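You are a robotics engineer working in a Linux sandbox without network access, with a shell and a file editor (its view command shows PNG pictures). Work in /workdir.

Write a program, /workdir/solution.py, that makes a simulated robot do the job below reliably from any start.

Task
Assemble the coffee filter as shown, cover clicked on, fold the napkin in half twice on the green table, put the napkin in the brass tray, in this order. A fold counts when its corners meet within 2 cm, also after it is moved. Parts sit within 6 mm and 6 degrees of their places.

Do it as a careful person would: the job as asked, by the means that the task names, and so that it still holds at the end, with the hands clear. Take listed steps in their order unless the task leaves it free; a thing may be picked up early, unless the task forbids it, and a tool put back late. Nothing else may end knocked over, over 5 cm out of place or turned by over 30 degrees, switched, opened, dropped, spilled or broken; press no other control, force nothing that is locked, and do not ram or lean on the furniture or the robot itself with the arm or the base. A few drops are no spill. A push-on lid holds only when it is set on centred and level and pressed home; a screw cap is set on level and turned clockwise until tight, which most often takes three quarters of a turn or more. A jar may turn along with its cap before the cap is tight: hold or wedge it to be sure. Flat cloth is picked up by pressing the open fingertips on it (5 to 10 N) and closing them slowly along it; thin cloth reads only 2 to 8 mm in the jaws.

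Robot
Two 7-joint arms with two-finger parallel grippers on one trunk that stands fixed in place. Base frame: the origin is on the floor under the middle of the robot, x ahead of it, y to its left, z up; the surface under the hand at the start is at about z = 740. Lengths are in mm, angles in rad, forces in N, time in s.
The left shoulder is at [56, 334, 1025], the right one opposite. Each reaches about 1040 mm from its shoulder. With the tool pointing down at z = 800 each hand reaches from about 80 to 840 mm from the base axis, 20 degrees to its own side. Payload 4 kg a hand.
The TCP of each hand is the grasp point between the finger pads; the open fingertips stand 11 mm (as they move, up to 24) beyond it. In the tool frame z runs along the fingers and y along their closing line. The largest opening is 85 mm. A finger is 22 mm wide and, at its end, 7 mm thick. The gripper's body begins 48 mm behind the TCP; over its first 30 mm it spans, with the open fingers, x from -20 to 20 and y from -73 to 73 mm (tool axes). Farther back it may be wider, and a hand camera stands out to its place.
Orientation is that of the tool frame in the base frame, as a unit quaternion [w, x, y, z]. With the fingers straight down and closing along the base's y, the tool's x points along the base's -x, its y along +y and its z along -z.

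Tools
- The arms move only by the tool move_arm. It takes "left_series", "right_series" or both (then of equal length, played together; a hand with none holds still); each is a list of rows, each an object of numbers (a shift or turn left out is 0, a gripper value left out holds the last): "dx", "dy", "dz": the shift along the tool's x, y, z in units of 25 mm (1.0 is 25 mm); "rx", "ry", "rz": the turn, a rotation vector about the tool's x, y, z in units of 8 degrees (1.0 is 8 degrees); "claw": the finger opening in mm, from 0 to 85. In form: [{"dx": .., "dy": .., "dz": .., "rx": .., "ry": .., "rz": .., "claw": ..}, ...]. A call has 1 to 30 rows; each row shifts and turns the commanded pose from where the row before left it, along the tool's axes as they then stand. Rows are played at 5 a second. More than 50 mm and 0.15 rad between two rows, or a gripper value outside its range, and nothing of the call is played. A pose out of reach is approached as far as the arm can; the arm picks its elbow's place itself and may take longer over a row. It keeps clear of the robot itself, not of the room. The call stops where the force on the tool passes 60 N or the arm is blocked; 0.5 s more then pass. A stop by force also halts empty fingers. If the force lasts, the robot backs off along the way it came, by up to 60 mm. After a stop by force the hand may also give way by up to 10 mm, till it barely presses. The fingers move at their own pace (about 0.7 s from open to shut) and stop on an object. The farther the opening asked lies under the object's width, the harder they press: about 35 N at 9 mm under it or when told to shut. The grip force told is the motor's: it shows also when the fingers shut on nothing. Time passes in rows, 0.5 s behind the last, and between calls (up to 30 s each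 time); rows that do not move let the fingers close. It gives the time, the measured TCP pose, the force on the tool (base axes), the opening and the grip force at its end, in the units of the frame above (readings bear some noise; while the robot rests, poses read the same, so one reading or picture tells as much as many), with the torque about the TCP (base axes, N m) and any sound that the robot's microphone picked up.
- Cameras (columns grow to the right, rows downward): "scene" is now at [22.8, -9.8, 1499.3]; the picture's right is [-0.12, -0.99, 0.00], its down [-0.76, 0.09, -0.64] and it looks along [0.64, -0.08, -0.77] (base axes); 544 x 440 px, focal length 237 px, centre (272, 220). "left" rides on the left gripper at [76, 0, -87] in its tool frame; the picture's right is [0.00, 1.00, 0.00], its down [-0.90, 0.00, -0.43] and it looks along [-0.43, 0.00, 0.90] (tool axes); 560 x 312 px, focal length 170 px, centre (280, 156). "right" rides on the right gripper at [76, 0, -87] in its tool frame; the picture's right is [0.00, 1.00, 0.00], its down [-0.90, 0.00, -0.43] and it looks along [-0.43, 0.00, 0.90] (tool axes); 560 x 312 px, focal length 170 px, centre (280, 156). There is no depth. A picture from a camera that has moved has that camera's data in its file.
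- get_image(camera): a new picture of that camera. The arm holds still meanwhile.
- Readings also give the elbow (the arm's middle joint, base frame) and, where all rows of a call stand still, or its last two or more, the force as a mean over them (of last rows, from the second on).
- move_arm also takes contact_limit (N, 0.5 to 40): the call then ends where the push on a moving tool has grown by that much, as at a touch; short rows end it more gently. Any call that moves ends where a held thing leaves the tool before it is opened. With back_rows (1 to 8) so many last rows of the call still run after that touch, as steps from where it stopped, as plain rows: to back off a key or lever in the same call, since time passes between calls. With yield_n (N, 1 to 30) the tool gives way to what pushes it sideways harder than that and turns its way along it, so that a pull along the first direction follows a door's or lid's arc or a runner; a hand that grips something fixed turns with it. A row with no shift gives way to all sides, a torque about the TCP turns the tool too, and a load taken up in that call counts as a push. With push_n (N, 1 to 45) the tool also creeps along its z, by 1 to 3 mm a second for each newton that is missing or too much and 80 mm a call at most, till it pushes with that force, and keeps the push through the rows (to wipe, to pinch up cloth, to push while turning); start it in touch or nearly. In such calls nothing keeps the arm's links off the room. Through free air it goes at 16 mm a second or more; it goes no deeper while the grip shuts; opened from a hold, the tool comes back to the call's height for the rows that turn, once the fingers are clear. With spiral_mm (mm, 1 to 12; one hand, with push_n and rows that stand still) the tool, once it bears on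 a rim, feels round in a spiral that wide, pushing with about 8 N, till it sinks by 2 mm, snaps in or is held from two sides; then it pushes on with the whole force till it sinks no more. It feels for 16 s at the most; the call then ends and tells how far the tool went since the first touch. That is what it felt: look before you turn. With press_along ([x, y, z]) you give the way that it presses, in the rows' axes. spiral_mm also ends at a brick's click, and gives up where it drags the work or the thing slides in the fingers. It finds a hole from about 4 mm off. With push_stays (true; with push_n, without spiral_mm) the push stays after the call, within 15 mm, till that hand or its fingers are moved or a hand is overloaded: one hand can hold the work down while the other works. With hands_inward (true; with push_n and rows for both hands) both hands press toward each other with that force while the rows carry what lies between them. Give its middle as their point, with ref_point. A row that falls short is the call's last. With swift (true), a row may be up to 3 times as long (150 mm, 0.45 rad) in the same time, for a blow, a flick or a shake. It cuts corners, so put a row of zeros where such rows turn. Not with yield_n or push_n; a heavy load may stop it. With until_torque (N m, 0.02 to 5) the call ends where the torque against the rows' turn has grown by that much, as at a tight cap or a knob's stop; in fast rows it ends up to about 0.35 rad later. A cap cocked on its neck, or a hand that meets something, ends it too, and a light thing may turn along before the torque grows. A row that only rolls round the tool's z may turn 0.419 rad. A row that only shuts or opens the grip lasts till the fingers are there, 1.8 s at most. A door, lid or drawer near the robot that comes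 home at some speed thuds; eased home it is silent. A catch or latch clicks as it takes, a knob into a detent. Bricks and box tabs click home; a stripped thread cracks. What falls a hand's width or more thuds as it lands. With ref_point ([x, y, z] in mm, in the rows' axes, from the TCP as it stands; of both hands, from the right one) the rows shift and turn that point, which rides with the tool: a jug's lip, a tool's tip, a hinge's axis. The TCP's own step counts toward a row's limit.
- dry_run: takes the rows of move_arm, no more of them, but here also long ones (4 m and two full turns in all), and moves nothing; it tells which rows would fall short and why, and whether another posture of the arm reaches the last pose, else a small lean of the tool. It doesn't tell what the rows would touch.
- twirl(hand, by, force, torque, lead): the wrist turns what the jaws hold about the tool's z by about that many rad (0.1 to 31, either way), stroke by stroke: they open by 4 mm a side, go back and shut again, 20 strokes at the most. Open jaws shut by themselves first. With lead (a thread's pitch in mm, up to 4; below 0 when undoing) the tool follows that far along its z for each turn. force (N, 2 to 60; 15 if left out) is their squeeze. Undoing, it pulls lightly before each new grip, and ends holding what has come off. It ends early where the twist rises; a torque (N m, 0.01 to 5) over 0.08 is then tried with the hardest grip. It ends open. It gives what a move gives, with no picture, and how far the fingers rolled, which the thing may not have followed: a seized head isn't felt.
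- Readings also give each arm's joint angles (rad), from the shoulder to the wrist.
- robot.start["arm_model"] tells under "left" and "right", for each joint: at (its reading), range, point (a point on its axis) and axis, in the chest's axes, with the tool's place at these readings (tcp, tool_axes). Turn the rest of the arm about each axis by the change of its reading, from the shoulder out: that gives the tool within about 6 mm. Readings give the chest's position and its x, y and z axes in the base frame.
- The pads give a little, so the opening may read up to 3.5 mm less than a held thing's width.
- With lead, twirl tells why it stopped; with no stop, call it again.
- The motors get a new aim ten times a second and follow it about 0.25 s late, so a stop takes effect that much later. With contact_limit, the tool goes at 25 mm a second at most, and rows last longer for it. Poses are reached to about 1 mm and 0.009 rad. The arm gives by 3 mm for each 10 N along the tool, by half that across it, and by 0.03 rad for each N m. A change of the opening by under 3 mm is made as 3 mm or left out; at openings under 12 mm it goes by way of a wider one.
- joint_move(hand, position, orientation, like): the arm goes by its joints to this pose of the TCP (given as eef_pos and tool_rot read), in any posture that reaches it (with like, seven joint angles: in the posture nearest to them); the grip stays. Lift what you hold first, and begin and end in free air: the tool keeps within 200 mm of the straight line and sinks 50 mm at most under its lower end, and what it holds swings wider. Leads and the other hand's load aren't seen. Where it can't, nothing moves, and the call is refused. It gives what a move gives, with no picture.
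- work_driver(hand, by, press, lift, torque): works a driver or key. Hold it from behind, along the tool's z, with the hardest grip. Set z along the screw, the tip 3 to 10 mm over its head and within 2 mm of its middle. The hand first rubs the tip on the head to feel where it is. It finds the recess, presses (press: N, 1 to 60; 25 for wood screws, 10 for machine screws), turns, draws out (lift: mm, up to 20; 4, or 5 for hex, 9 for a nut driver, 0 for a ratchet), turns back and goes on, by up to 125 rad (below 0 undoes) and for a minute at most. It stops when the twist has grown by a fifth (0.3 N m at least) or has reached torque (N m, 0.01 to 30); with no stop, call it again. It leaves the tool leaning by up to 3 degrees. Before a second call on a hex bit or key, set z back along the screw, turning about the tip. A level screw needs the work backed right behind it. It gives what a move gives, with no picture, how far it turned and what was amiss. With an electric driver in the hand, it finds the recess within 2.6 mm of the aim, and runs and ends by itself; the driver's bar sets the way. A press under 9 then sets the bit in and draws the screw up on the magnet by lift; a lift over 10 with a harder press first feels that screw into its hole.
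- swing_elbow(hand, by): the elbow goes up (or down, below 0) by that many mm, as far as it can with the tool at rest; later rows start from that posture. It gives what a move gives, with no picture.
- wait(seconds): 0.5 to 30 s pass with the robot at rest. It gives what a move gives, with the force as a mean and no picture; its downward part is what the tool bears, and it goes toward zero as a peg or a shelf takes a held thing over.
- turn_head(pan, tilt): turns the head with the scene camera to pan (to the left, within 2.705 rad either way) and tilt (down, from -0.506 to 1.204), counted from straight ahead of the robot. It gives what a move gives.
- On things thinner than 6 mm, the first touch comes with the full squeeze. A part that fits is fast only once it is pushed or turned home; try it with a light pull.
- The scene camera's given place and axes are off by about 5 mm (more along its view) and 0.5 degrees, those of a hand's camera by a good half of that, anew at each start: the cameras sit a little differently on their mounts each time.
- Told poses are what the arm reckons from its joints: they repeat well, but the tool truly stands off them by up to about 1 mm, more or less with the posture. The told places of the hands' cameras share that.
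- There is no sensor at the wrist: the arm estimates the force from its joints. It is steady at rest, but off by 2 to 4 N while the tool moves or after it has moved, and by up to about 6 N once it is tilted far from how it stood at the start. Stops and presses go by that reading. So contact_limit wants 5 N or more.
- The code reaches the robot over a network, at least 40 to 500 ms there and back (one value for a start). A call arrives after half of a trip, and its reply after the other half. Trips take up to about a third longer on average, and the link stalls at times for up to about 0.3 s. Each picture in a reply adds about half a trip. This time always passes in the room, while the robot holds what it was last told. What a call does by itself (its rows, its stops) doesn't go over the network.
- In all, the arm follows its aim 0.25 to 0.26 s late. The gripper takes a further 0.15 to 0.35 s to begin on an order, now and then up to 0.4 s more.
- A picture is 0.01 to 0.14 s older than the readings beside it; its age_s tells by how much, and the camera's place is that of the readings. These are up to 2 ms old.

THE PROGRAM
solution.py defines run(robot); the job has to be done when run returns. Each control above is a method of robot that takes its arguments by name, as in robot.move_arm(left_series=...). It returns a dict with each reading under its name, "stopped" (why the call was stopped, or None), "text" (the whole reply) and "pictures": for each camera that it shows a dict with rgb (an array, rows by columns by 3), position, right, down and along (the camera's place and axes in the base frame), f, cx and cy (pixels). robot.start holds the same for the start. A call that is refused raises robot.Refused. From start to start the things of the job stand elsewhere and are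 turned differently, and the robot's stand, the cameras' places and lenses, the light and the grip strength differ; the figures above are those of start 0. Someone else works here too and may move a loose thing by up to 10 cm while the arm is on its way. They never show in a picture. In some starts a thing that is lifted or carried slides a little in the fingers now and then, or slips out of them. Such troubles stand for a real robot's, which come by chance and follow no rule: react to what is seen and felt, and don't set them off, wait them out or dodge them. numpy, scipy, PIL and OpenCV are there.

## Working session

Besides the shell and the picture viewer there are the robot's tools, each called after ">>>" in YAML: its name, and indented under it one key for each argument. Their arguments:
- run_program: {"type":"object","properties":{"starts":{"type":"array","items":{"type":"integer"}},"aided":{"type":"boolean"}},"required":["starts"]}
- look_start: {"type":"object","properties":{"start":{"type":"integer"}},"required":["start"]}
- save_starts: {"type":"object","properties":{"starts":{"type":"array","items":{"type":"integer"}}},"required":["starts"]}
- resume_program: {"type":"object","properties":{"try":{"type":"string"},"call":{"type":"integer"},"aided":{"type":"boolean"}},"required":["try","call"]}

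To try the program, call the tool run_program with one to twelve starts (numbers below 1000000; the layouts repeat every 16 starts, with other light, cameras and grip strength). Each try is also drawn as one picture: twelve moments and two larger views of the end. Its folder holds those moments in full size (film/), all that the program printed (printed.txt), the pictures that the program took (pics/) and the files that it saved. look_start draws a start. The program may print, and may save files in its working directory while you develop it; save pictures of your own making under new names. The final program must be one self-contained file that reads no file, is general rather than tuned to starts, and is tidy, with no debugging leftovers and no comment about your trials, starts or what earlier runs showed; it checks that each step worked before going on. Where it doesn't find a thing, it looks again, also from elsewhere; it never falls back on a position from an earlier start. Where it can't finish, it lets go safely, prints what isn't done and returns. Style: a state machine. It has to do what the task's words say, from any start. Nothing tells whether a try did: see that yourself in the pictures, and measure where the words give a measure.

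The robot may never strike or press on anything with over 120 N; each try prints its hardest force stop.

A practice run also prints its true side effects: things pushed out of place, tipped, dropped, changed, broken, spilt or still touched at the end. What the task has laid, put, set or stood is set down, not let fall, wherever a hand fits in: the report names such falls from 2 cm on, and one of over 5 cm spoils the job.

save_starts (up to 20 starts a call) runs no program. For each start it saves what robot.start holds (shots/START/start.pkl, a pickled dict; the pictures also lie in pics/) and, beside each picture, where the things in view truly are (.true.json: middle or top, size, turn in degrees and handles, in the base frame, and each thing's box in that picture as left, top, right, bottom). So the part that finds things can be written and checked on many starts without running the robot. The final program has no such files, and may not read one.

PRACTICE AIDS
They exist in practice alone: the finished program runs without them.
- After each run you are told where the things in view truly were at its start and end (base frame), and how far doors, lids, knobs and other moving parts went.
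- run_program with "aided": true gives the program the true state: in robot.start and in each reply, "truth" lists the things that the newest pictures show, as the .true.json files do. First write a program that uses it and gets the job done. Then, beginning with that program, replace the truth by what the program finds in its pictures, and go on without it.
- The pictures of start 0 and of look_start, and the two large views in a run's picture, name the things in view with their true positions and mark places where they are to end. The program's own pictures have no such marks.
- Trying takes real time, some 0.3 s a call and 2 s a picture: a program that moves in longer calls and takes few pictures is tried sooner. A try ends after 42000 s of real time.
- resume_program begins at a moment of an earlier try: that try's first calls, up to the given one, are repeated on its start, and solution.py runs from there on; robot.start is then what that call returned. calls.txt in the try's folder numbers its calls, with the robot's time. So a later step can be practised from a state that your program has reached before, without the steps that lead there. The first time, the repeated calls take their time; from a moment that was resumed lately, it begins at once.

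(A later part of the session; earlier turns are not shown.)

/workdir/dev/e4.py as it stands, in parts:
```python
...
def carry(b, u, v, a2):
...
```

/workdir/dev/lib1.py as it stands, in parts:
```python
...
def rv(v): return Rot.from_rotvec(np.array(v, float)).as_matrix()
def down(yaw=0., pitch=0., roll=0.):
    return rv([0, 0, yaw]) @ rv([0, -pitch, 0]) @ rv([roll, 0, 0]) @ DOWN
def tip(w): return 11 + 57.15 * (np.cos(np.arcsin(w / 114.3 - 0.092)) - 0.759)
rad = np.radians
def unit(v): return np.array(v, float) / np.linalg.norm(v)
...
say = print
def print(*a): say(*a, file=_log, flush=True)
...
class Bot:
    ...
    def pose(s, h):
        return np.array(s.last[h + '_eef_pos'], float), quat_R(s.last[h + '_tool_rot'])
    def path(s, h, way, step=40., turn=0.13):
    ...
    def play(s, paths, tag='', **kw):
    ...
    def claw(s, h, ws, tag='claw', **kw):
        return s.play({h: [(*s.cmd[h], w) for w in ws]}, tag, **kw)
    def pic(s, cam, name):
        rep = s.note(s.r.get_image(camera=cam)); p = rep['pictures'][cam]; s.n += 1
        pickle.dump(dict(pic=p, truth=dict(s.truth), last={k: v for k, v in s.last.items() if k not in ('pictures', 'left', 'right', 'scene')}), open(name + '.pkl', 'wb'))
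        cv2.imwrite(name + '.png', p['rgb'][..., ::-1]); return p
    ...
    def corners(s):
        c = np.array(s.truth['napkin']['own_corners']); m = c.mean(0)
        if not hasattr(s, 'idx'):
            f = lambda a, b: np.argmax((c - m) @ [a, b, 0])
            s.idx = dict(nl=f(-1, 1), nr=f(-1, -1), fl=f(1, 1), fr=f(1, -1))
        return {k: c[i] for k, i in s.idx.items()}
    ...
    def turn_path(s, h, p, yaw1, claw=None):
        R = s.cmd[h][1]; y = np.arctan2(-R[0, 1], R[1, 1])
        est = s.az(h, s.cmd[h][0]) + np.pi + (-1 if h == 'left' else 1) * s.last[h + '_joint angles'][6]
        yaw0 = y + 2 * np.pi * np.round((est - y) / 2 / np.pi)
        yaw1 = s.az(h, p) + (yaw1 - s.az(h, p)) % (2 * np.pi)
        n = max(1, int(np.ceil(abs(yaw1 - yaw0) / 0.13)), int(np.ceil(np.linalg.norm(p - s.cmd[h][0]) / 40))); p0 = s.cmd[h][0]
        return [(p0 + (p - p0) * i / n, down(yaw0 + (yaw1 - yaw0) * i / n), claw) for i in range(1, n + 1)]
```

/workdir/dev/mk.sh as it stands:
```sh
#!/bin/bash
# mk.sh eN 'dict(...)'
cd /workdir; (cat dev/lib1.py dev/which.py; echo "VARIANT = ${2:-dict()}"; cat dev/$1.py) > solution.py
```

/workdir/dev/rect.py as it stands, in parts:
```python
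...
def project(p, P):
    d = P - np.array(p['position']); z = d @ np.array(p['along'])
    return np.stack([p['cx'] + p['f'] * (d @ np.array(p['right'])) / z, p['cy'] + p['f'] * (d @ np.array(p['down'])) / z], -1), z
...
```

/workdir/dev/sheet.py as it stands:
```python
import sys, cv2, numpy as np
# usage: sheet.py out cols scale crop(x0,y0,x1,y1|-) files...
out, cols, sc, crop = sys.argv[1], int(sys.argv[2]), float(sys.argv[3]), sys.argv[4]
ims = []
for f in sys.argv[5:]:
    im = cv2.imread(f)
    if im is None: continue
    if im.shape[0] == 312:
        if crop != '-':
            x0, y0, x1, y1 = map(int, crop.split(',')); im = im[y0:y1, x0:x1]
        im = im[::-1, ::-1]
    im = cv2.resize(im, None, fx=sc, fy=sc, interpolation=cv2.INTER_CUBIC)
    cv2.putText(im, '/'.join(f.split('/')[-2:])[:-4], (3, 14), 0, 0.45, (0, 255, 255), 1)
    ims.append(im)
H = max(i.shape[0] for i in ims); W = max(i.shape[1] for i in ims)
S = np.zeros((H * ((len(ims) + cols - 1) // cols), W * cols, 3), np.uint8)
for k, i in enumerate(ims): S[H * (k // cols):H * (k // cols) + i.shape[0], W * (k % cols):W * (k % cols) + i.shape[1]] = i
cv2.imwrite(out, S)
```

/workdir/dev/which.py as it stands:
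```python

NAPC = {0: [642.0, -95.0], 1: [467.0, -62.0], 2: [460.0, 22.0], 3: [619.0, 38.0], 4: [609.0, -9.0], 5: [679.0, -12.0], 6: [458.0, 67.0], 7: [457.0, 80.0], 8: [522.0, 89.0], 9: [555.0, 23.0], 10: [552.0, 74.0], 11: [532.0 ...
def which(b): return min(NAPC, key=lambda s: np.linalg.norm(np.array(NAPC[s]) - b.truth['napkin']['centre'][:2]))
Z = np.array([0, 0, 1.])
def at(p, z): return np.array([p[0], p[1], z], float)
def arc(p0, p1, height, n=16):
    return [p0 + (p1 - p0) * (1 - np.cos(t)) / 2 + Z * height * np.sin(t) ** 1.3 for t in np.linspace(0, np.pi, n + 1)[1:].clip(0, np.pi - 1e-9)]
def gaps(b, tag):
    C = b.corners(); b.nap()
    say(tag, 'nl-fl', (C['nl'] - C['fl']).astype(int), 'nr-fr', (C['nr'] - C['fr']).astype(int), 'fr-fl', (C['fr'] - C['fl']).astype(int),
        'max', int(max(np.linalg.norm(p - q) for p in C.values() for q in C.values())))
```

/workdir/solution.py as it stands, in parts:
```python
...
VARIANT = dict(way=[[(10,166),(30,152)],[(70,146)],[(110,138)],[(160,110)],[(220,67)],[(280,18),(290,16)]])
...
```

View /tmp/a.png

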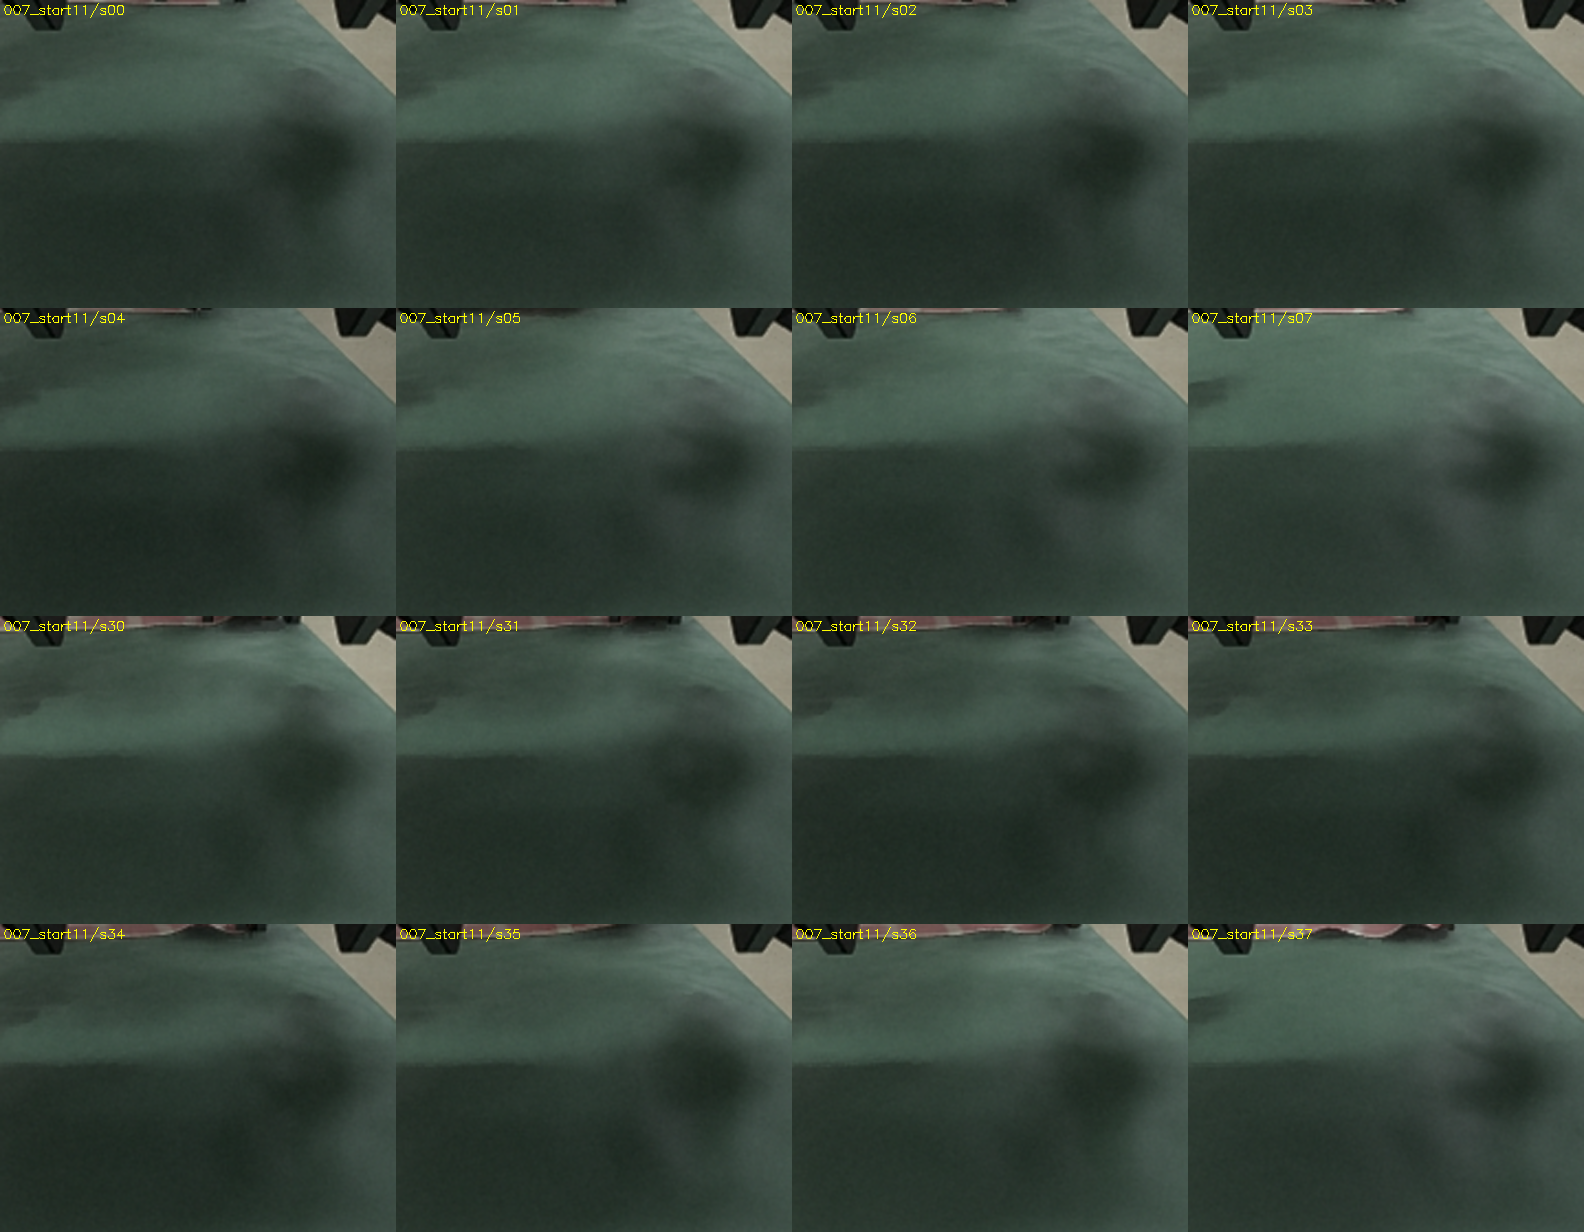

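```bash
cd /workdir; python3 dev/sheet.py /tmp/a.png 3 4 200,180,330,235 runs/007_start11/s0[2357].png runs/007_start11/s3[0123457].png runs/007_start11/s47.png
```

```text
(no output)
```

View /tmp/a.png

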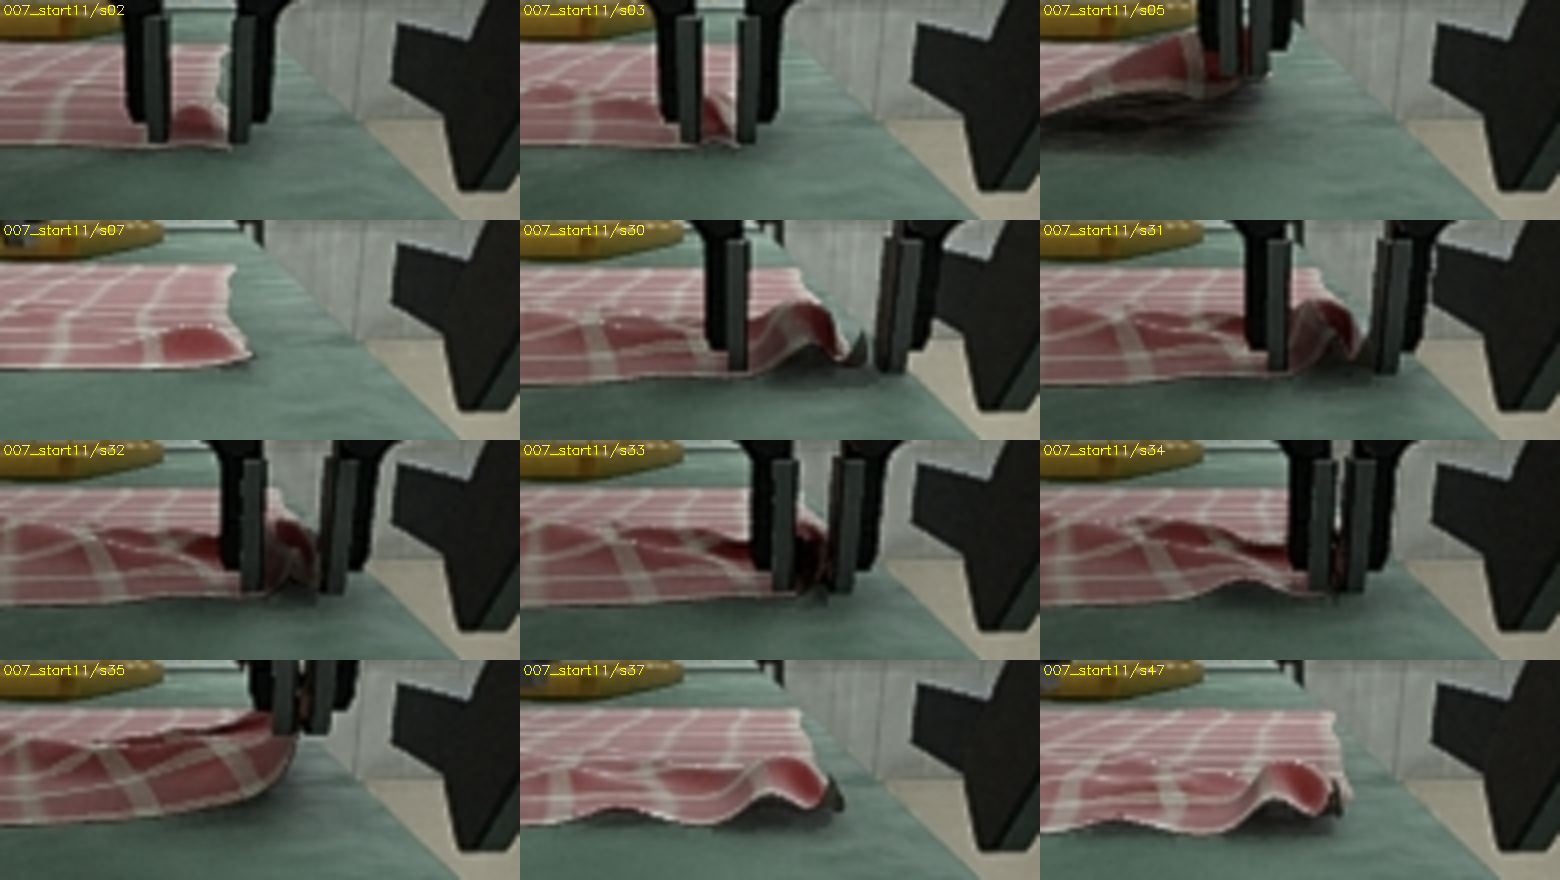

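```bash
cd /workdir
python3 - <<'E'
import pickle, numpy as np, json
for s in range(16):
    T={}
    for cam in ('left','right','scene'):
        J=json.load(open(f'shots/{s}/pics/000_{cam}.true.json')); J=J if isinstance(J,list) else J.get('things',J)
        for t in J: T[t['name']]=t
    g=lambda n,k='centre': np.array(T[n].get(k,T[n].get('top',T[n].get('middle')))) if n in T else np.zeros(3)
    tb=T['green table']; 
    if s==0: print(tb, T['brass tray'])
    c=g('napkin'); t=g('green table'); xe=t[0]-342.5
    sa=g('drip saucer'); tr=g('brass tray')
    print(s,'xe',round(xe),'nap',round(c[0]-xe),round(c[1]),'saucer',round(sa[0]-xe),round(sa[1]),round(sa[1]-c[1]),'tray',round(tr[0]-xe),round(tr[1]),round(tr[1]-c[1]),[v for k,v in T['brass tray'].items() if 'turn' in k or 'yaw' in k],[v for k,v in tb.items() if 'turn' in k or 'yaw' in k])
st=pickle.load(open('shots/0/start.pkl','rb')); print(st['arm_model']['left'])
E
```

```text
{'name': 'green table', 'top': [713.0, -100.0, 740.0], 'size': [1220.0, 685.0], 'yaw': -90.0} {'name': 'brass tray', 'centre': [635.0, -484.0, 751.0], 'size': [240.0, 240.0, 22.0], 'yaw': -67.0, 'tilt': 0, 'foot_top_z': [740.0, 762.0], 'box': [325, 186, 405, 244]}
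0 xe 370 nap 272 -95 saucer 190 142 237 tray 264 -484 -389 [-67.0] [-90.0]Traceback (most recent call last):
  File "<stdin>", line 12, in <module>
KeyError: 'brass tray'
```

```bash
cd /workdir; cat > dev/truth.py <<'E'
import json
def truth(s):
    T={}
    for cam in ('left','right','scene'):
        J=json.load(open(f'/workdir/shots/{s}/pics/000_{cam}.true.json')); J=J if isinstance(J,list) else J.get('things',J)
        for t in J: T[t['name']]=t
    return T
E
python3 - <<'E'
import pickle, numpy as np, sys
sys.path.insert(0,'dev'); from truth import truth
for s in range(16):
    T=truth(s)
    g=lambda n: np.array(T[n].get('centre',T[n].get('top'))) if n in T else np.full(3,np.nan)
    c=g('napkin'); t=g('green table'); xe=t[0]-342.5
    sa=g('drip saucer'); k='brass tray' if 'brass tray' in T else 'tray'; tr=g(k)
    print(s,'xe %.0f nap %.0f %.0f saucer %.0f %.0f (%.0f) tray %.0f %.0f (%.0f)'%(xe,c[0]-xe,c[1],sa[0]-xe,sa[1],sa[1]-c[1],tr[0]-xe,tr[1],tr[1]-c[1]),T.get(k,{}).get('yaw'),T['green table']['yaw'])
st=pickle.load(open('shots/0/start.pkl','rb')); print(st['arm_model']['left'])
E
```

```text
0 xe 370 nap 272 -95 saucer 190 142 (237) tray 264 -484 (-389) -67.0 -90.0
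1 xe 270 nap 196 -62 saucer 228 452 (514) tray 268 -443 (-381) -86.0 -90.0
2 xe 220 nap 240 22 saucer 292 274 (252) tray 174 -333 (-355) -97.0 -90.0
3 xe 420 nap 200 38 saucer 156 332 (294) tray 178 -323 (-361) -61.0 -90.0
4 xe 370 nap 240 -9 saucer 358 240 (249) tray 238 -335 (-326) -88.0 -90.0
5 xe 420 nap 258 -12 saucer 294 286 (298) tray 266 -401 (-389) -76.0 -90.0
6 xe 220 nap 238 67 saucer 262 364 (297) tray 208 -334 (-401) -98.0 -90.0
7 xe 270 nap 188 80 saucer 198 344 (264) tray 292 -249 (-329) -92.0 -90.0
8 xe 320 nap 202 89 saucer 88 537 (448) tray 190 -294 (-383) -114.0 -90.0
9 xe 320 nap 236 23 saucer 330 302 (279) tray 140 -294 (-317) -91.0 -90.0
10 xe 370 nap 182 74 saucer 232 379 (305) tray 242 -293 (-367) -112.0 -90.0
11 xe 320 nap 212 -63 saucer 214 221 (284) tray 236 -387 (-324) -105.0 -90.0
12 xe 220 nap 222 27 saucer 324 401 (374) tray 214 -329 (-356) -89.0 -90.0
13 xe 370 nap 272 -51 saucer 116 215 (266) tray 234 -447 (-396) -120.0 -90.0
14 xe 370 nap 184 88 saucer 128 566 (478) tray 284 -289 (-377) -104.0 -90.0
15 xe 370 nap 240 79 saucer 330 339 (260) tray 186 -271 (-350) -100.0 -90.0
{'at': [-0.72885, 0.85242, -1.40796, 1.51093, 0.84107, 1.4872, 2.45097], 'range': [[-3.05433, 3.05433], [-2.19911, 2.19911], [-3.05433, 3.05433], [0.03491, 2.53073], [-3.05433, 3.05433], [-2.04204, 2.04204], [-3.05433, 3.05433]], 'point': [[60.0, 330.0, -128.4], [56.4, 334.0, 0.0], [170.3, 444.2, 138.5], [286.1, 546.2, 281.7], [444.0, 410.6, 269.2], [525.3, 343.3, 260.5], [525.3, 343.0, 93.0]], 'axis': [[0.0, 0.0, -1.0], [-0.666, 0.746, 0.0], [0.5616, 0.5014, 0.6582], [0.3766, 0.5534, -0.7429], [0.769, -0.6339, -0.0824], [0.636, 0.7717, -0.0001], [0.0007, -0.0007, -1.0]], 'slides': [False, False, False, False, False, False, False], 'tcp': [525.4, 342.9, -49.0], 'tool_axes':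 [[-1.0, -0.0012, -0.0007], [-0.0012, 1.0, -0.0008], [0.0007, -0.0007, -1.0]]}
```

```bash
cd /workdir; cat > dev/e17.py <<'E'
V = dict(start=1, stop=9, over=32, th=55, al=0, deep=22, inn=14, top=125, end=0, h=22, short=18, shift=0)
V.update(VARIANT)
H = ('left', 'right'); sg = dict(left=1, right=-1); X = np.array([1., 0, 0]); Y = np.array([0, 1., 0])
def pinch(b, g, W0, push=8):
    b.play({h: b.path(h, [(at(g[h], 741.5 + k) - b.cmd[h][1][:, 2] * tip(W0),) for k in (12, 5, 1.5)]) for h in g}, 'down')
    ws = [W0] * 3 + list(np.linspace(W0, 13, int((W0 - 13) / 5.5) + 2)[1:]) + [0]
    b.play({h: [(*b.cmd[h], w) for w in ws] for h in g}, 'pinch', push_n=push)
    for h in g: b.cmd[h] = (at(b.cmd[h][0], b.pose(h)[0][2] - 4.5), b.cmd[h][1])
def own(b): return np.array(b.truth['napkin']['own_corners'])
def fmt(o): return ' | '.join(' '.join(str(int(round(x))) for x in q) for q in o)
def tp(p, R): return (np.array(p, float) - R[:, 2] * 24.5, R)
def edge(b): return b.truth['green table']['top'][0] - 342.5
def rel(b, tag, o=None):
    O = own(b); o = np.array([edge(b), 0, 740]) if o is None else o
    say(f'{tag:5} #{b.n}', [b.last[h + '_grip_width'] for h in H], fmt(O - o), 'max', int(max(np.linalg.norm(p - q) for p in O for q in O)), 'top', b.truth['napkin']['top_z'] - 740, 'REACH' * ('reach' in open('log.txt').read()))
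def fold1(b):
    C = b.corners(); u = unit(at(C['fr'] + C['fl'] - C['nr'] - C['nl'], 0)); v = np.cross(Z, u); a = np.arctan2(u[1], u[0])
    N = dict(left='nl', right='nr'); F = dict(left='fl', right='fr'); W0 = 56; xe = edge(b)
    g = {h: (C[N[h]] + C[F[h]]) / 2 - sg[h] * 22 * v for h in H}; yc = (g['left'][1] + g['right'][1]) / 2 + V['shift']; half = np.linalg.norm(g['left'] - g['right']) / 2
    b.play({h: b.turn_path(h, at(g[h], 850), a + sg[h] * rad(90), W0) for h in H}, 'to')
    pinch(b, g, W0)
    R = {h: down(sg[h] * rad(90)) for h in H}
    def way(h, pts): return [tp([xe + s, yc + sg[h] * half, 740 + z], R[h]) for s, z in pts]
    b.play({h: b.path(h, [(at(g[h], 805),), (at(g[h], 942),)] + way(h, [(-25, 185), (-25, 115)]), 25) for h in H}, 'lift')
    e = 158 - V['over']
    b.play({h: b.path(h, way(h, [(30, 85), (e - 35, 20), (e, 12)]), 20) for h in H}, 'lay')
    b.play({h: [(*b.cmd[h], 20)] for h in H}, 'open')
    b.play({h: b.path(h, [(b.cmd[h][0] + Z * 40,), (b.cmd[h][0] + Z * 120 - X * 60,)], 25) for h in H}, 'up')
    b.pic('left', 'f1'); rel(b, 'fold1')
def flip(b):
    O = own(b); L = O[0]; Rr = np.array([O[1][0], min(O[1][1], O[2][1]), 741]); xe = edge(b)
    v = unit(at(L - Rr, 0)); u = np.cross(v, Z); a = np.arctan2(u[1], u[0])
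    def ori(phi): return rv(rad(phi) * u) @ rv(rad(-V['al']) * v) @ down(a + np.pi)
    P = at(L - v * V['deep'] + u * V['inn'], 742); R0 = ori(-V['th'])
    b.play({'left': b.turn_path('left', at(P + v * 80, 880), a + np.pi, 60), 'right': b.path('right', [(np.array([xe + 260, Rr[1] + 60, 900]), down(rad(-90), 0, rad(0)))])}, 'turn')
    b.play({'left': b.path('left', [tp(P + v * 70 + Z * 50, R0), tp(P + v * 70, R0)])}, 'lean')
    b.play({'left': b.path('left', [tp(P, R0)], 20)}, 'in'); b.pic('left', 'g0')
    b.claw('left', [45, 30, 15, 0], 'shut'); b.pic('left', 'g1'); rel(b, 'grip', P)
    Q = at(Rr + v * V['short'] + u * V['inn'], 740 + V['h']); way = []
    for t in np.linspace(0, 1, 15)[1:]:
        s = (1 - np.cos(np.pi * t)) / 2
        way.append(tp(P + (Q - P) * s + Z * V['top'] * np.sin(np.pi * t) ** 1.2 * (t < 1) if t < 1 else Q, ori(-V['th'] + (V['end'] + V['th']) * min(1, t * 1.3))))
    b.play({'left': b.path('left', way[:7])}, 'flip'); b.pic('scene', 'm0'); b.pic('left', 'g2')
    b.play({'left': b.path('left', way[7:], 25)}, 'flip'); b.pic('scene', 'm1'); b.pic('left', 'g3'); rel(b, 'held', at(Rr, 740))
    b.claw('left', [20, 60, 60], 'open')
    b.play({'left': b.path('left', [(b.cmd['left'][0] + Z * 40,), (b.cmd['left'][0] + Z * 130 + v * 60,)], 25)}, 'up')
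    b.pic('left', 'g4'); rel(b, 'done', at(Rr, 740))
def run(robot):
    b = Bot(robot); say(VARIANT)
    if V['start'] > 1: b.pic('scene', 's')
    if V['start'] <= 1: fold1(b)
    if V['start'] <= 2 <= V['stop']: flip(b)
E
dev/mk.sh e17 "dict()"
```

```text
(no output)
```

>>> run_program:
  starts: [11]
  aided: true

```text
start 11: the program ran to its end; ended at 53 s after 24 calls; force stops 2, the hardest at 60 N; side effects: none; picture: runs/036_start11/film.png
truly, at the start (base frame, mm): drip saucer middle [534.0, 221.0, 746.0], turned -116.0 degrees; filter pot middle [665.0, 299.0, 770.0], turned 151.0 degrees; coffee chamber middle [536.0, 412.0, 773.0], turned -111.0 degrees; plunger middle [376.0, 403.0, 756.0], turned 156.0 degrees; filter cover middle [481.0, 330.0, 752.0], turned 94.0 degrees; napkin middle [532.0, -63.0, 740.0], its own corners [[359.0, 118.0, 741.0], [355.0, -225.0, 741.0], [696.0, -237.0, 741.0], [701.0, 107.0, 741.0]], 100% lying open; green table top [662.0, -50.0, 740.0], turned -90.0 degrees; tray top [555.0, -387.0, 744.0], turned -105.0 degrees; leaflet middle [835.0, 66.0, 873.0], turned -86.0 degrees; brass tray middle [555.0, -387.0, 751.0], turned -105.0 degrees; coffee beaker middle [830.0, -300.0, 775.0], turned 90.0 degrees
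truly, at the end (base frame, mm): drip saucer middle [534.0, 221.0, 746.0], turned -116.0 degrees; coffee chamber middle [536.0, 412.0, 773.0], turned -111.0 degrees; plunger middle [376.0, 403.0, 756.0], turned 156.0 degrees; filter cover middle [481.0, 330.0, 752.0], turned 94.0 degrees; napkin middle [377.0, -61.0, 741.0], its own corners [[296.0, 118.0, 741.0], [295.0, -226.0, 739.0], [297.0, -232.0, 739.0], [301.0, 109.0, 740.0]], 53% lying open; green table top [662.0, -50.0, 740.0], turned -90.0 degrees; tray top [555.0, -387.0, 744.0], turned -105.0 degrees; brass tray middle [555.0, -387.0, 751.0], turned -105.0 degrees; coffee beaker middle [830.0, -300.0, 775.0], turned 90.0 degrees; leaflet middle [835.0, 66.0, 873.0], turned -86.0 degrees; cooling bowl middle [820.0, -420.0, 759.0], turned 90.0 degrees
{}
fold1 #9 [20.5, 20.5] -24 118 1 | -24 -226 -1 | -22 -232 -1 | -18 109 0 max 350 top 14.0 
grip  #15 [0.0, 20.5] -14 22 -1 | -15 -322 -3 | -13 -328 -3 | -9 13 -2 max 350 top 14.0 
held  #21 [0.0, 20.5] 1 350 1 | 0 6 -1 | 2 0 -1 | 6 341 0 max 350 top 14.0 
done  #24 [60.1, 20.5] 1 350 1 | 0 6 -1 | 2 0 -1 | 6 341 0 max 350 top 14.0
```

```bash
cd /workdir; grep -n -A1 -E 'stop|\|' runs/036_start11/log.txt | cut -c1-190 | head -24; python3 dev/sheet.py /tmp/a.png 2 1.3 - runs/036_start11/{f1,g0}.png
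```

```text
18:    | stops so far: 1, the hardest at 60 N
19:    | stopped in row 10 (left hand): the force on the tool passed its limit at 60 N (the readings are from after the
20-#12 38.2 in left at [309.7 179.2 777.1] err [0. 0. 0.] 0.1deg F [0.3, 0.3, 2.0] w 61.1 g 0.1
21:    | stops so far: 2, the hardest at 60 N
22:    | stopped in row 2 (left hand): the force on the tool passed its limit at 60 N (the readings are from after the 
23-#14 41.0 shut left at [310.3 178.8 776.9] err [ 0.6 -0.4 -0.2] 0.1deg F [1.0, -1.0, -2.0] w 0.0 g 15.0
24:    | stops so far: 2, the hardest at 60 N
25-#16 43.8 flip left at [310.1 -51.6 899.3] err [ 0.6 -0.6 -0.8] 0.4deg F [1.5, 1.2, -0.4] w 0.0 g 15.0
26:    | stops so far: 2, the hardest at 60 N
27-#19 47.5 flip left at [ 309.8 -214.9  786. ] err [ 0.7 -0.9 -0.5] 0.2deg F [2.6, -1.8, 2.0] w 0.0 g 14.3
28:    | stops so far: 2, the hardest at 60 N
29-#22 50.4 open left at [ 309.8 -214.1  786.1] err [ 0.7 -0.1 -0.4] 0.2deg F [2.9, -2.3, 1.5] w 60.1 g 0.0
30:    | stops so far: 2, the hardest at 60 N
31-#23 52.4 up left at [ 309.4 -154.2  915.3] err [ 0.2 -0.2 -1.2] 0.3deg F [2.7, -1.4, -1.6] w 60.1 g 0.0
32:    | stops so far: 2, the hardest at 60 N
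```

View /tmp/a.png

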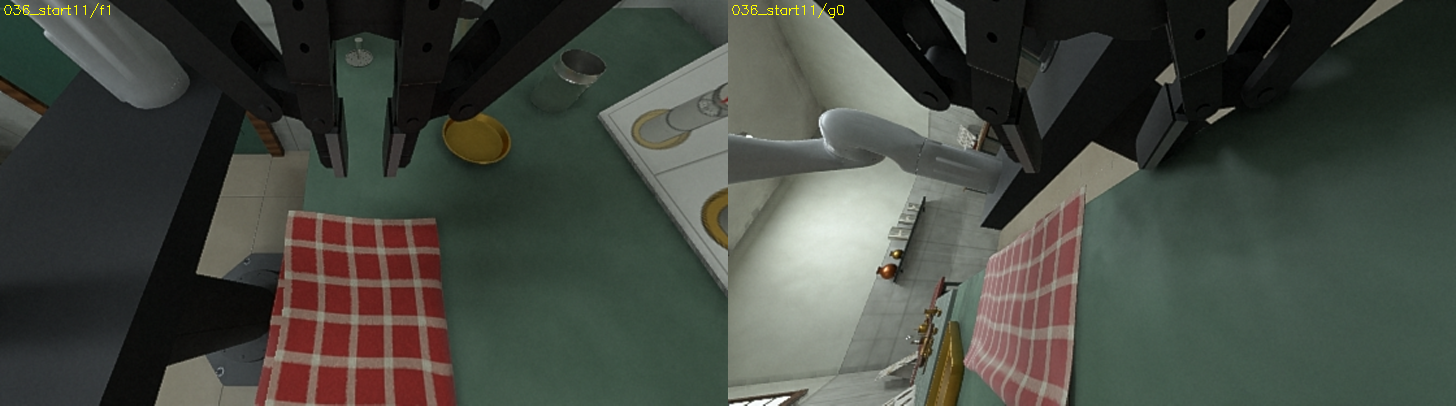

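```bash
cd /workdir; sed -i "s/e = 158 - V\['over'\]/e = 150 - V['over']/; s/R0 = ori(-V\['th'\])/R0 = ori(-V['th']); V['inn'] -= max(0, P[0] - (xe - 15)); P[0] = min(P[0], xe - 15)/" dev/e17.py; dev/mk.sh e17 "dict(over=34)"
```

```text
(no output)
```

>>> resume_program:
  try: "036_start11"
  call: 0
  aided: true

```text
refused: call: 1 to 24 in that try
```

>>> run_program:
  starts: [11]
  aided: true

```text
start 11: the program ran to its end; ended at 51 s after 24 calls; force stops 2, the hardest at 60 N; side effects: none; picture: runs/037_start11/film.png
truly, at the start (base frame, mm): drip saucer middle [534.0, 221.0, 746.0], turned -116.0 degrees; filter pot middle [665.0, 299.0, 770.0], turned 151.0 degrees; coffee chamber middle [536.0, 412.0, 773.0], turned -111.0 degrees; plunger middle [376.0, 403.0, 756.0], turned 156.0 degrees; filter cover middle [481.0, 330.0, 752.0], turned 94.0 degrees; napkin middle [532.0, -63.0, 740.0], its own corners [[359.0, 118.0, 741.0], [355.0, -225.0, 741.0], [696.0, -237.0, 741.0], [701.0, 107.0, 741.0]], 100% lying open; green table top [662.0, -50.0, 740.0], turned -90.0 degrees; tray top [555.0, -387.0, 744.0], turned -105.0 degrees; leaflet middle [835.0, 66.0, 873.0], turned -86.0 degrees; brass tray middle [555.0, -387.0, 751.0], turned -105.0 degrees; coffee beaker middle [830.0, -300.0, 775.0], turned 90.0 degrees
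truly, at the end (base frame, mm): drip saucer middle [534.0, 221.0, 746.0], turned -116.0 degrees; coffee chamber middle [536.0, 412.0, 773.0], turned -111.0 degrees; plunger middle [376.0, 403.0, 756.0], turned 156.0 degrees; filter cover middle [481.0, 330.0, 752.0], turned 94.0 degrees; napkin middle [368.0, -62.0, 741.0], its own corners [[289.0, 118.0, 732.0], [287.0, -226.0, 730.0], [292.0, -233.0, 729.0], [293.0, 108.0, 733.0]], 50% lying open; green table top [662.0, -50.0, 740.0], turned -90.0 degrees; tray top [555.0, -387.0, 744.0], turned -105.0 degrees; brass tray middle [555.0, -387.0, 751.0], turned -105.0 degrees; coffee beaker middle [830.0, -300.0, 775.0], turned 90.0 degrees; leaflet middle [835.0, 66.0, 873.0], turned -86.0 degrees; cooling bowl middle [820.0, -420.0, 759.0], turned 90.0 degrees
{'over': 34}
fold1 #9 [20.5, 20.1] -30 118 -8 | -32 -226 -10 | -28 -233 -11 | -26 108 -7 max 351 top 15.0 
grip  #15 [0.0, 20.1] -14 22 -10 | -16 -322 -12 | -11 -329 -13 | -10 12 -9 max 351 top 15.0 
held  #21 [0.0, 20.1] 2 351 -8 | 0 7 -10 | 5 0 -11 | 6 341 -7 max 351 top 15.0 
done  #24 [60.1, 20.1] 2 351 -8 | 0 7 -10 | 5 0 -11 | 6 341 -7 max 351 top 15.0
```

```bash
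cd /workdir; python3 dev/sheet.py /tmp/a.png 3 0.95 - runs/037_start11/{g0,g1,g2,g3,g4}.png; python3 - <<'E'
import cv2,numpy as np
a=cv2.imread('/tmp/a.png'); m=[cv2.resize(cv2.imread(f'/workdir/runs/037_start11/m{i}.png')[190:340,200:335],(266,296),interpolation=cv2.INTER_CUBIC) for i in (0,1)]
a[296:592,1064:1596]=np.hstack(m); cv2.imwrite('/tmp/a.png',a)
E
```

```text
(no output)
```

View /tmp/a.png

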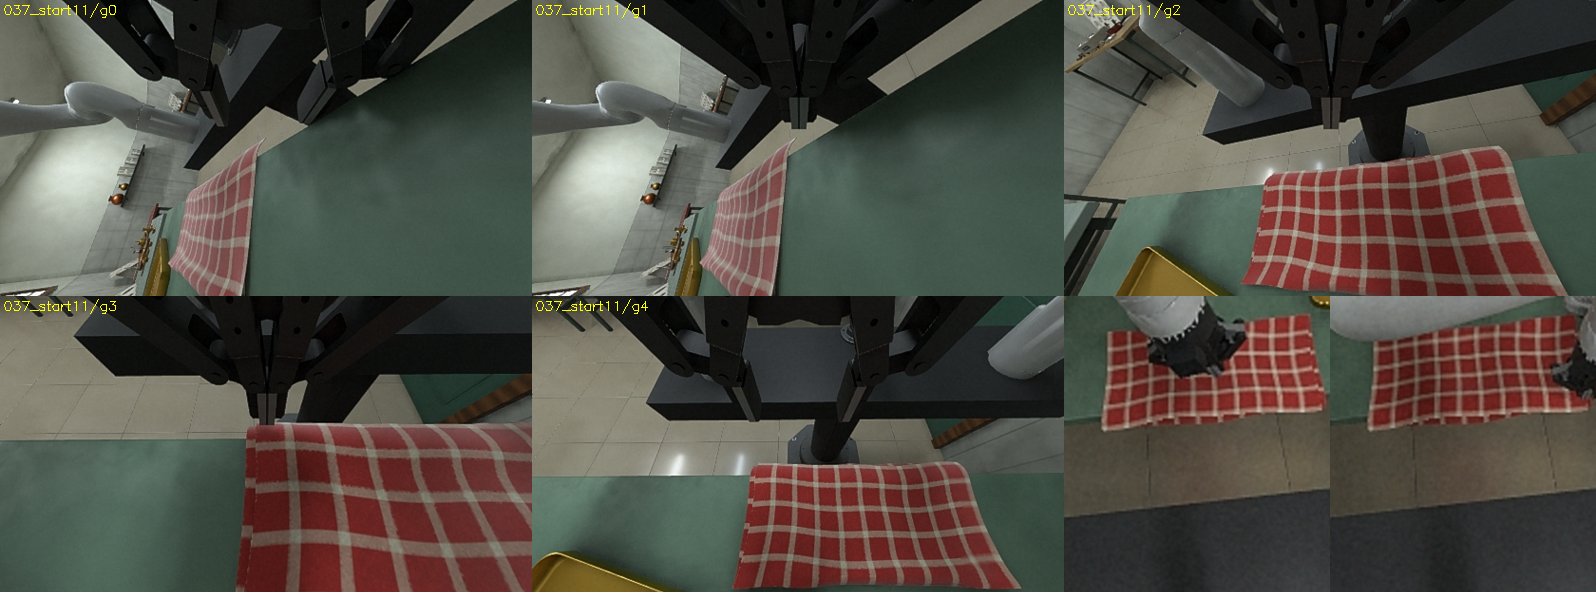

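```bash
cd /workdir; grep -E 'stopped|lean| in ' runs/037_start11/log.txt | cut -c1-170; ls runs/037_start11/film | head -20; python3 - <<'E'
import cv2,glob,numpy as np
f=sorted(glob.glob('/workdir/runs/037_start11/film/*'))
im=[cv2.imread(x) for x in f]; print([i.shape for i in im][:3])
cv2.imwrite('/tmp/a.png',np.hstack([im[7],im[8]]))
E
```

```text
#11 36.3 lean left at [301.9 188.6 773.1] err [0. 0. 0.] 0.2deg F [0.9, 0.9, 2.2] w 62.0 g 0.0
    | stopped in row 10 (left hand): the force on the tool passed its limit at 60 N (the readings are from after the
#12 37.3 in left at [301.2 179.7 774.1] err [0. 0. 0.] 0.3deg F [0.5, 0.1, 0.6] w 61.7 g 0.1
    | stopped in row 2 (left hand): the force on the tool passed its limit at 60 N (the readings are from after the 
00_0s.png
01_7s.png
02_7s.png
03_19s.png
04_27s.png
05_33s.png
06_33s.png
07_40s.png
08_43s.png
09_47s.png
10_47s.png
11_51s.png
[(400, 640, 3), (400, 640, 3), (400, 640, 3)]
```

View /tmp/a.png

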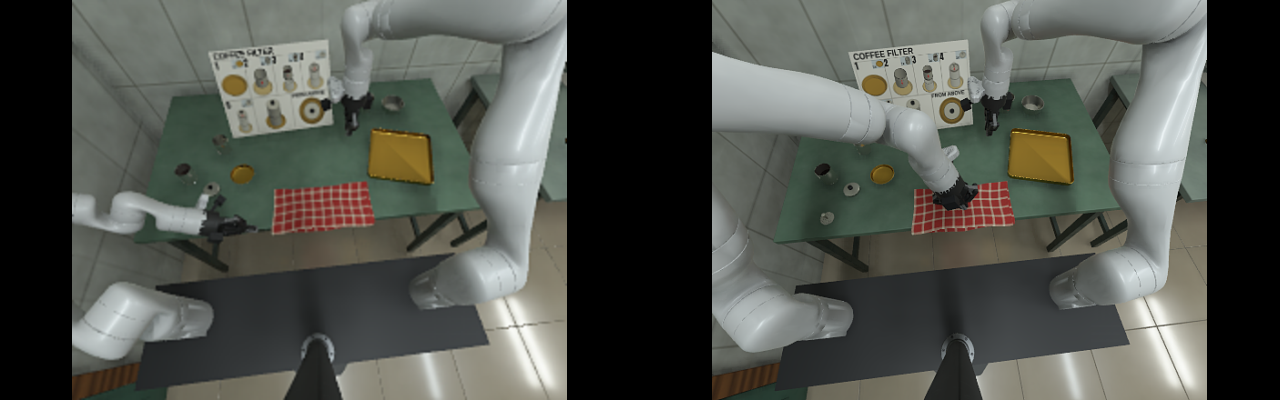

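```bash
cd /workdir; sed -i "s/u \* V\['inn'\], 742)/u * V['inn'], V.get('z', 738))/; s/a + np.pi, 60)/a + np.pi, V.get('w', 50))/; s/\[45, 30, 15, 0\]/[38, 26, 14, 0]/; s/'in'); b.pic/'in', contact_limit=8); b.pic/" dev/e17.py; dev/mk.sh e17 "dict(start=2, th=42)"
```

```text
(no output)
```

>>> resume_program:
  try: "037_start11"
  call: 9
  aided: true

```text
start 11: the program ran to its end; ended at 51 s after 16 calls; force stops 1, the hardest at 60 N; side effects: none; picture: runs/038_start11/film.png
truly, at the start (base frame, mm): drip saucer middle [534.0, 221.0, 746.0], turned -116.0 degrees; filter pot middle [665.0, 299.0, 770.0], turned 151.0 degrees; coffee chamber middle [536.0, 412.0, 773.0], turned -111.0 degrees; plunger middle [376.0, 403.0, 756.0], turned 156.0 degrees; filter cover middle [481.0, 330.0, 752.0], turned 94.0 degrees; napkin middle [532.0, -63.0, 740.0], its own corners [[359.0, 118.0, 741.0], [355.0, -225.0, 741.0], [696.0, -237.0, 741.0], [701.0, 107.0, 741.0]], 100% lying open; green table top [662.0, -50.0, 740.0], turned -90.0 degrees; tray top [555.0, -387.0, 744.0], turned -105.0 degrees; leaflet middle [835.0, 66.0, 873.0], turned -86.0 degrees; brass tray middle [555.0, -387.0, 751.0], turned -105.0 degrees; coffee beaker middle [830.0, -300.0, 775.0], turned 90.0 degrees
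truly, at the end (base frame, mm): drip saucer middle [534.0, 221.0, 746.0], turned -116.0 degrees; coffee chamber middle [536.0, 412.0, 773.0], turned -111.0 degrees; plunger middle [376.0, 403.0, 756.0], turned 156.0 degrees; filter cover middle [481.0, 330.0, 752.0], turned 94.0 degrees; napkin middle [368.0, -62.0, 741.0], its own corners [[289.0, 118.0, 732.0], [287.0, -226.0, 730.0], [292.0, -233.0, 729.0], [293.0, 108.0, 733.0]], 50% lying open; green table top [662.0, -50.0, 740.0], turned -90.0 degrees; tray top [555.0, -387.0, 744.0], turned -105.0 degrees; brass tray middle [555.0, -387.0, 751.0], turned -105.0 degrees; coffee beaker middle [830.0, -300.0, 775.0], turned 90.0 degrees; leaflet middle [835.0, 66.0, 873.0], turned -86.0 degrees; cooling bowl middle [820.0, -420.0, 759.0], turned 90.0 degrees
{'start': 2, 'th': 42}
grip  #7 [0.0, 20.1] -14 22 -6 | -16 -322 -8 | -11 -329 -9 | -10 12 -5 max 351 top 15.0 
held  #13 [0.0, 20.1] 2 351 -8 | 0 7 -10 | 5 0 -11 | 6 341 -7 max 351 top 15.0 
done  #16 [60.1, 20.1] 2 351 -8 | 0 7 -10 | 5 0 -11 | 6 341 -7 max 351 top 15.0
```

```bash
cd /workdir; cat > dev/five.sh <<'E'
#!/bin/bash
# five.sh run : g0..g4 + scene crops
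cd /workdir; r=$(ls -d runs/$1_*); python3 dev/sheet.py /tmp/a.png 3 0.95 - $r/{g0,g1,g2,g3,g4}.png; python3 - $r <<'P'
import cv2,numpy as np,sys
a=cv2.imread('/tmp/a.png'); m=[cv2.resize(cv2.imread(f'{sys.argv[1]}/m{i}.png')[190:340,200:335],(266,296),interpolation=cv2.INTER_CUBIC) for i in (0,1)]
a[296:592,1064:1596]=np.hstack(m); cv2.imwrite('/tmp/a.png',a)
P
E
chmod +x dev/five.sh; dev/five.sh 038
```

```text
(no output)
```

View /tmp/a.png

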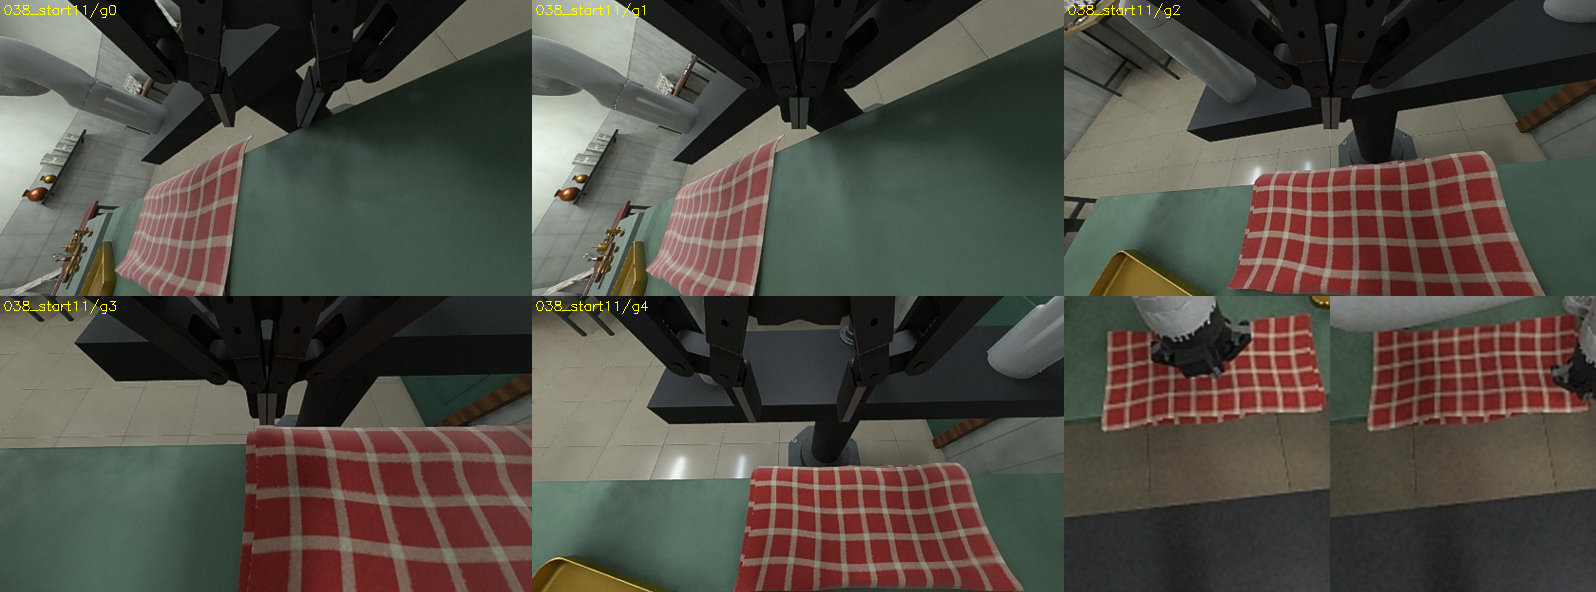

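```bash
cd /workdir; grep -E -A3 'lean' runs/038_start11/log.txt | cut -c1-200; python3 - <<'E'
import pickle,sys,cv2,numpy as np
sys.path.insert(0,'dev'); from rect import *
ims=[]
for f in ('038_start11/g4','037_start11/f1','038_start11/g0'):
    d=pickle.load(open(f'runs/{f}.pkl','rb')); p=d['pic']; im=p['rgb'][...,::-1].copy(); im=cv2.resize(im,None,fx=3,fy=3,interpolation=cv2.INTER_CUBIC)
    for x,c in ((319.5,(0,255,255)),(309.5,(255,0,255))):
        uv,z=project(p,np.array([[x,y,740.] for y in range(-400,400,15)]))
        for q,zz in zip(uv,z):
            if zz>10: cv2.circle(im,(int(q[0]*3),int(q[1]*3)),2,c,-1)
    ims.append(im[::-1,::-1][200:700,560:1400])
print(d['truth']['green table'])
cv2.imwrite('/tmp/a.png',np.hstack([ims[1],ims[2]]))
E
```

```text
#3 36.1 lean left at [303.7 182.5 775.9] err [0. 0. 0.] 0.6deg F [0.7, -0.6, 4.2] w 50.5 g 0.1
    | stops so far: 1, the hardest at 60 N
    | stopped in row 8 (left hand): the force on the tool passed its limit at 60 N (the readings are from after the 
#4 37.4 in left at [303.3 176.5 774.9] err [0. 0. 0.] 0.7deg F [1.3, -2.3, 1.2] w 50.5 g 0.1
{'name': 'green table', 'top': [662.0, -50.0, 740.0], 'size': [1220.0, 685.0], 'yaw': -90.0}
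```

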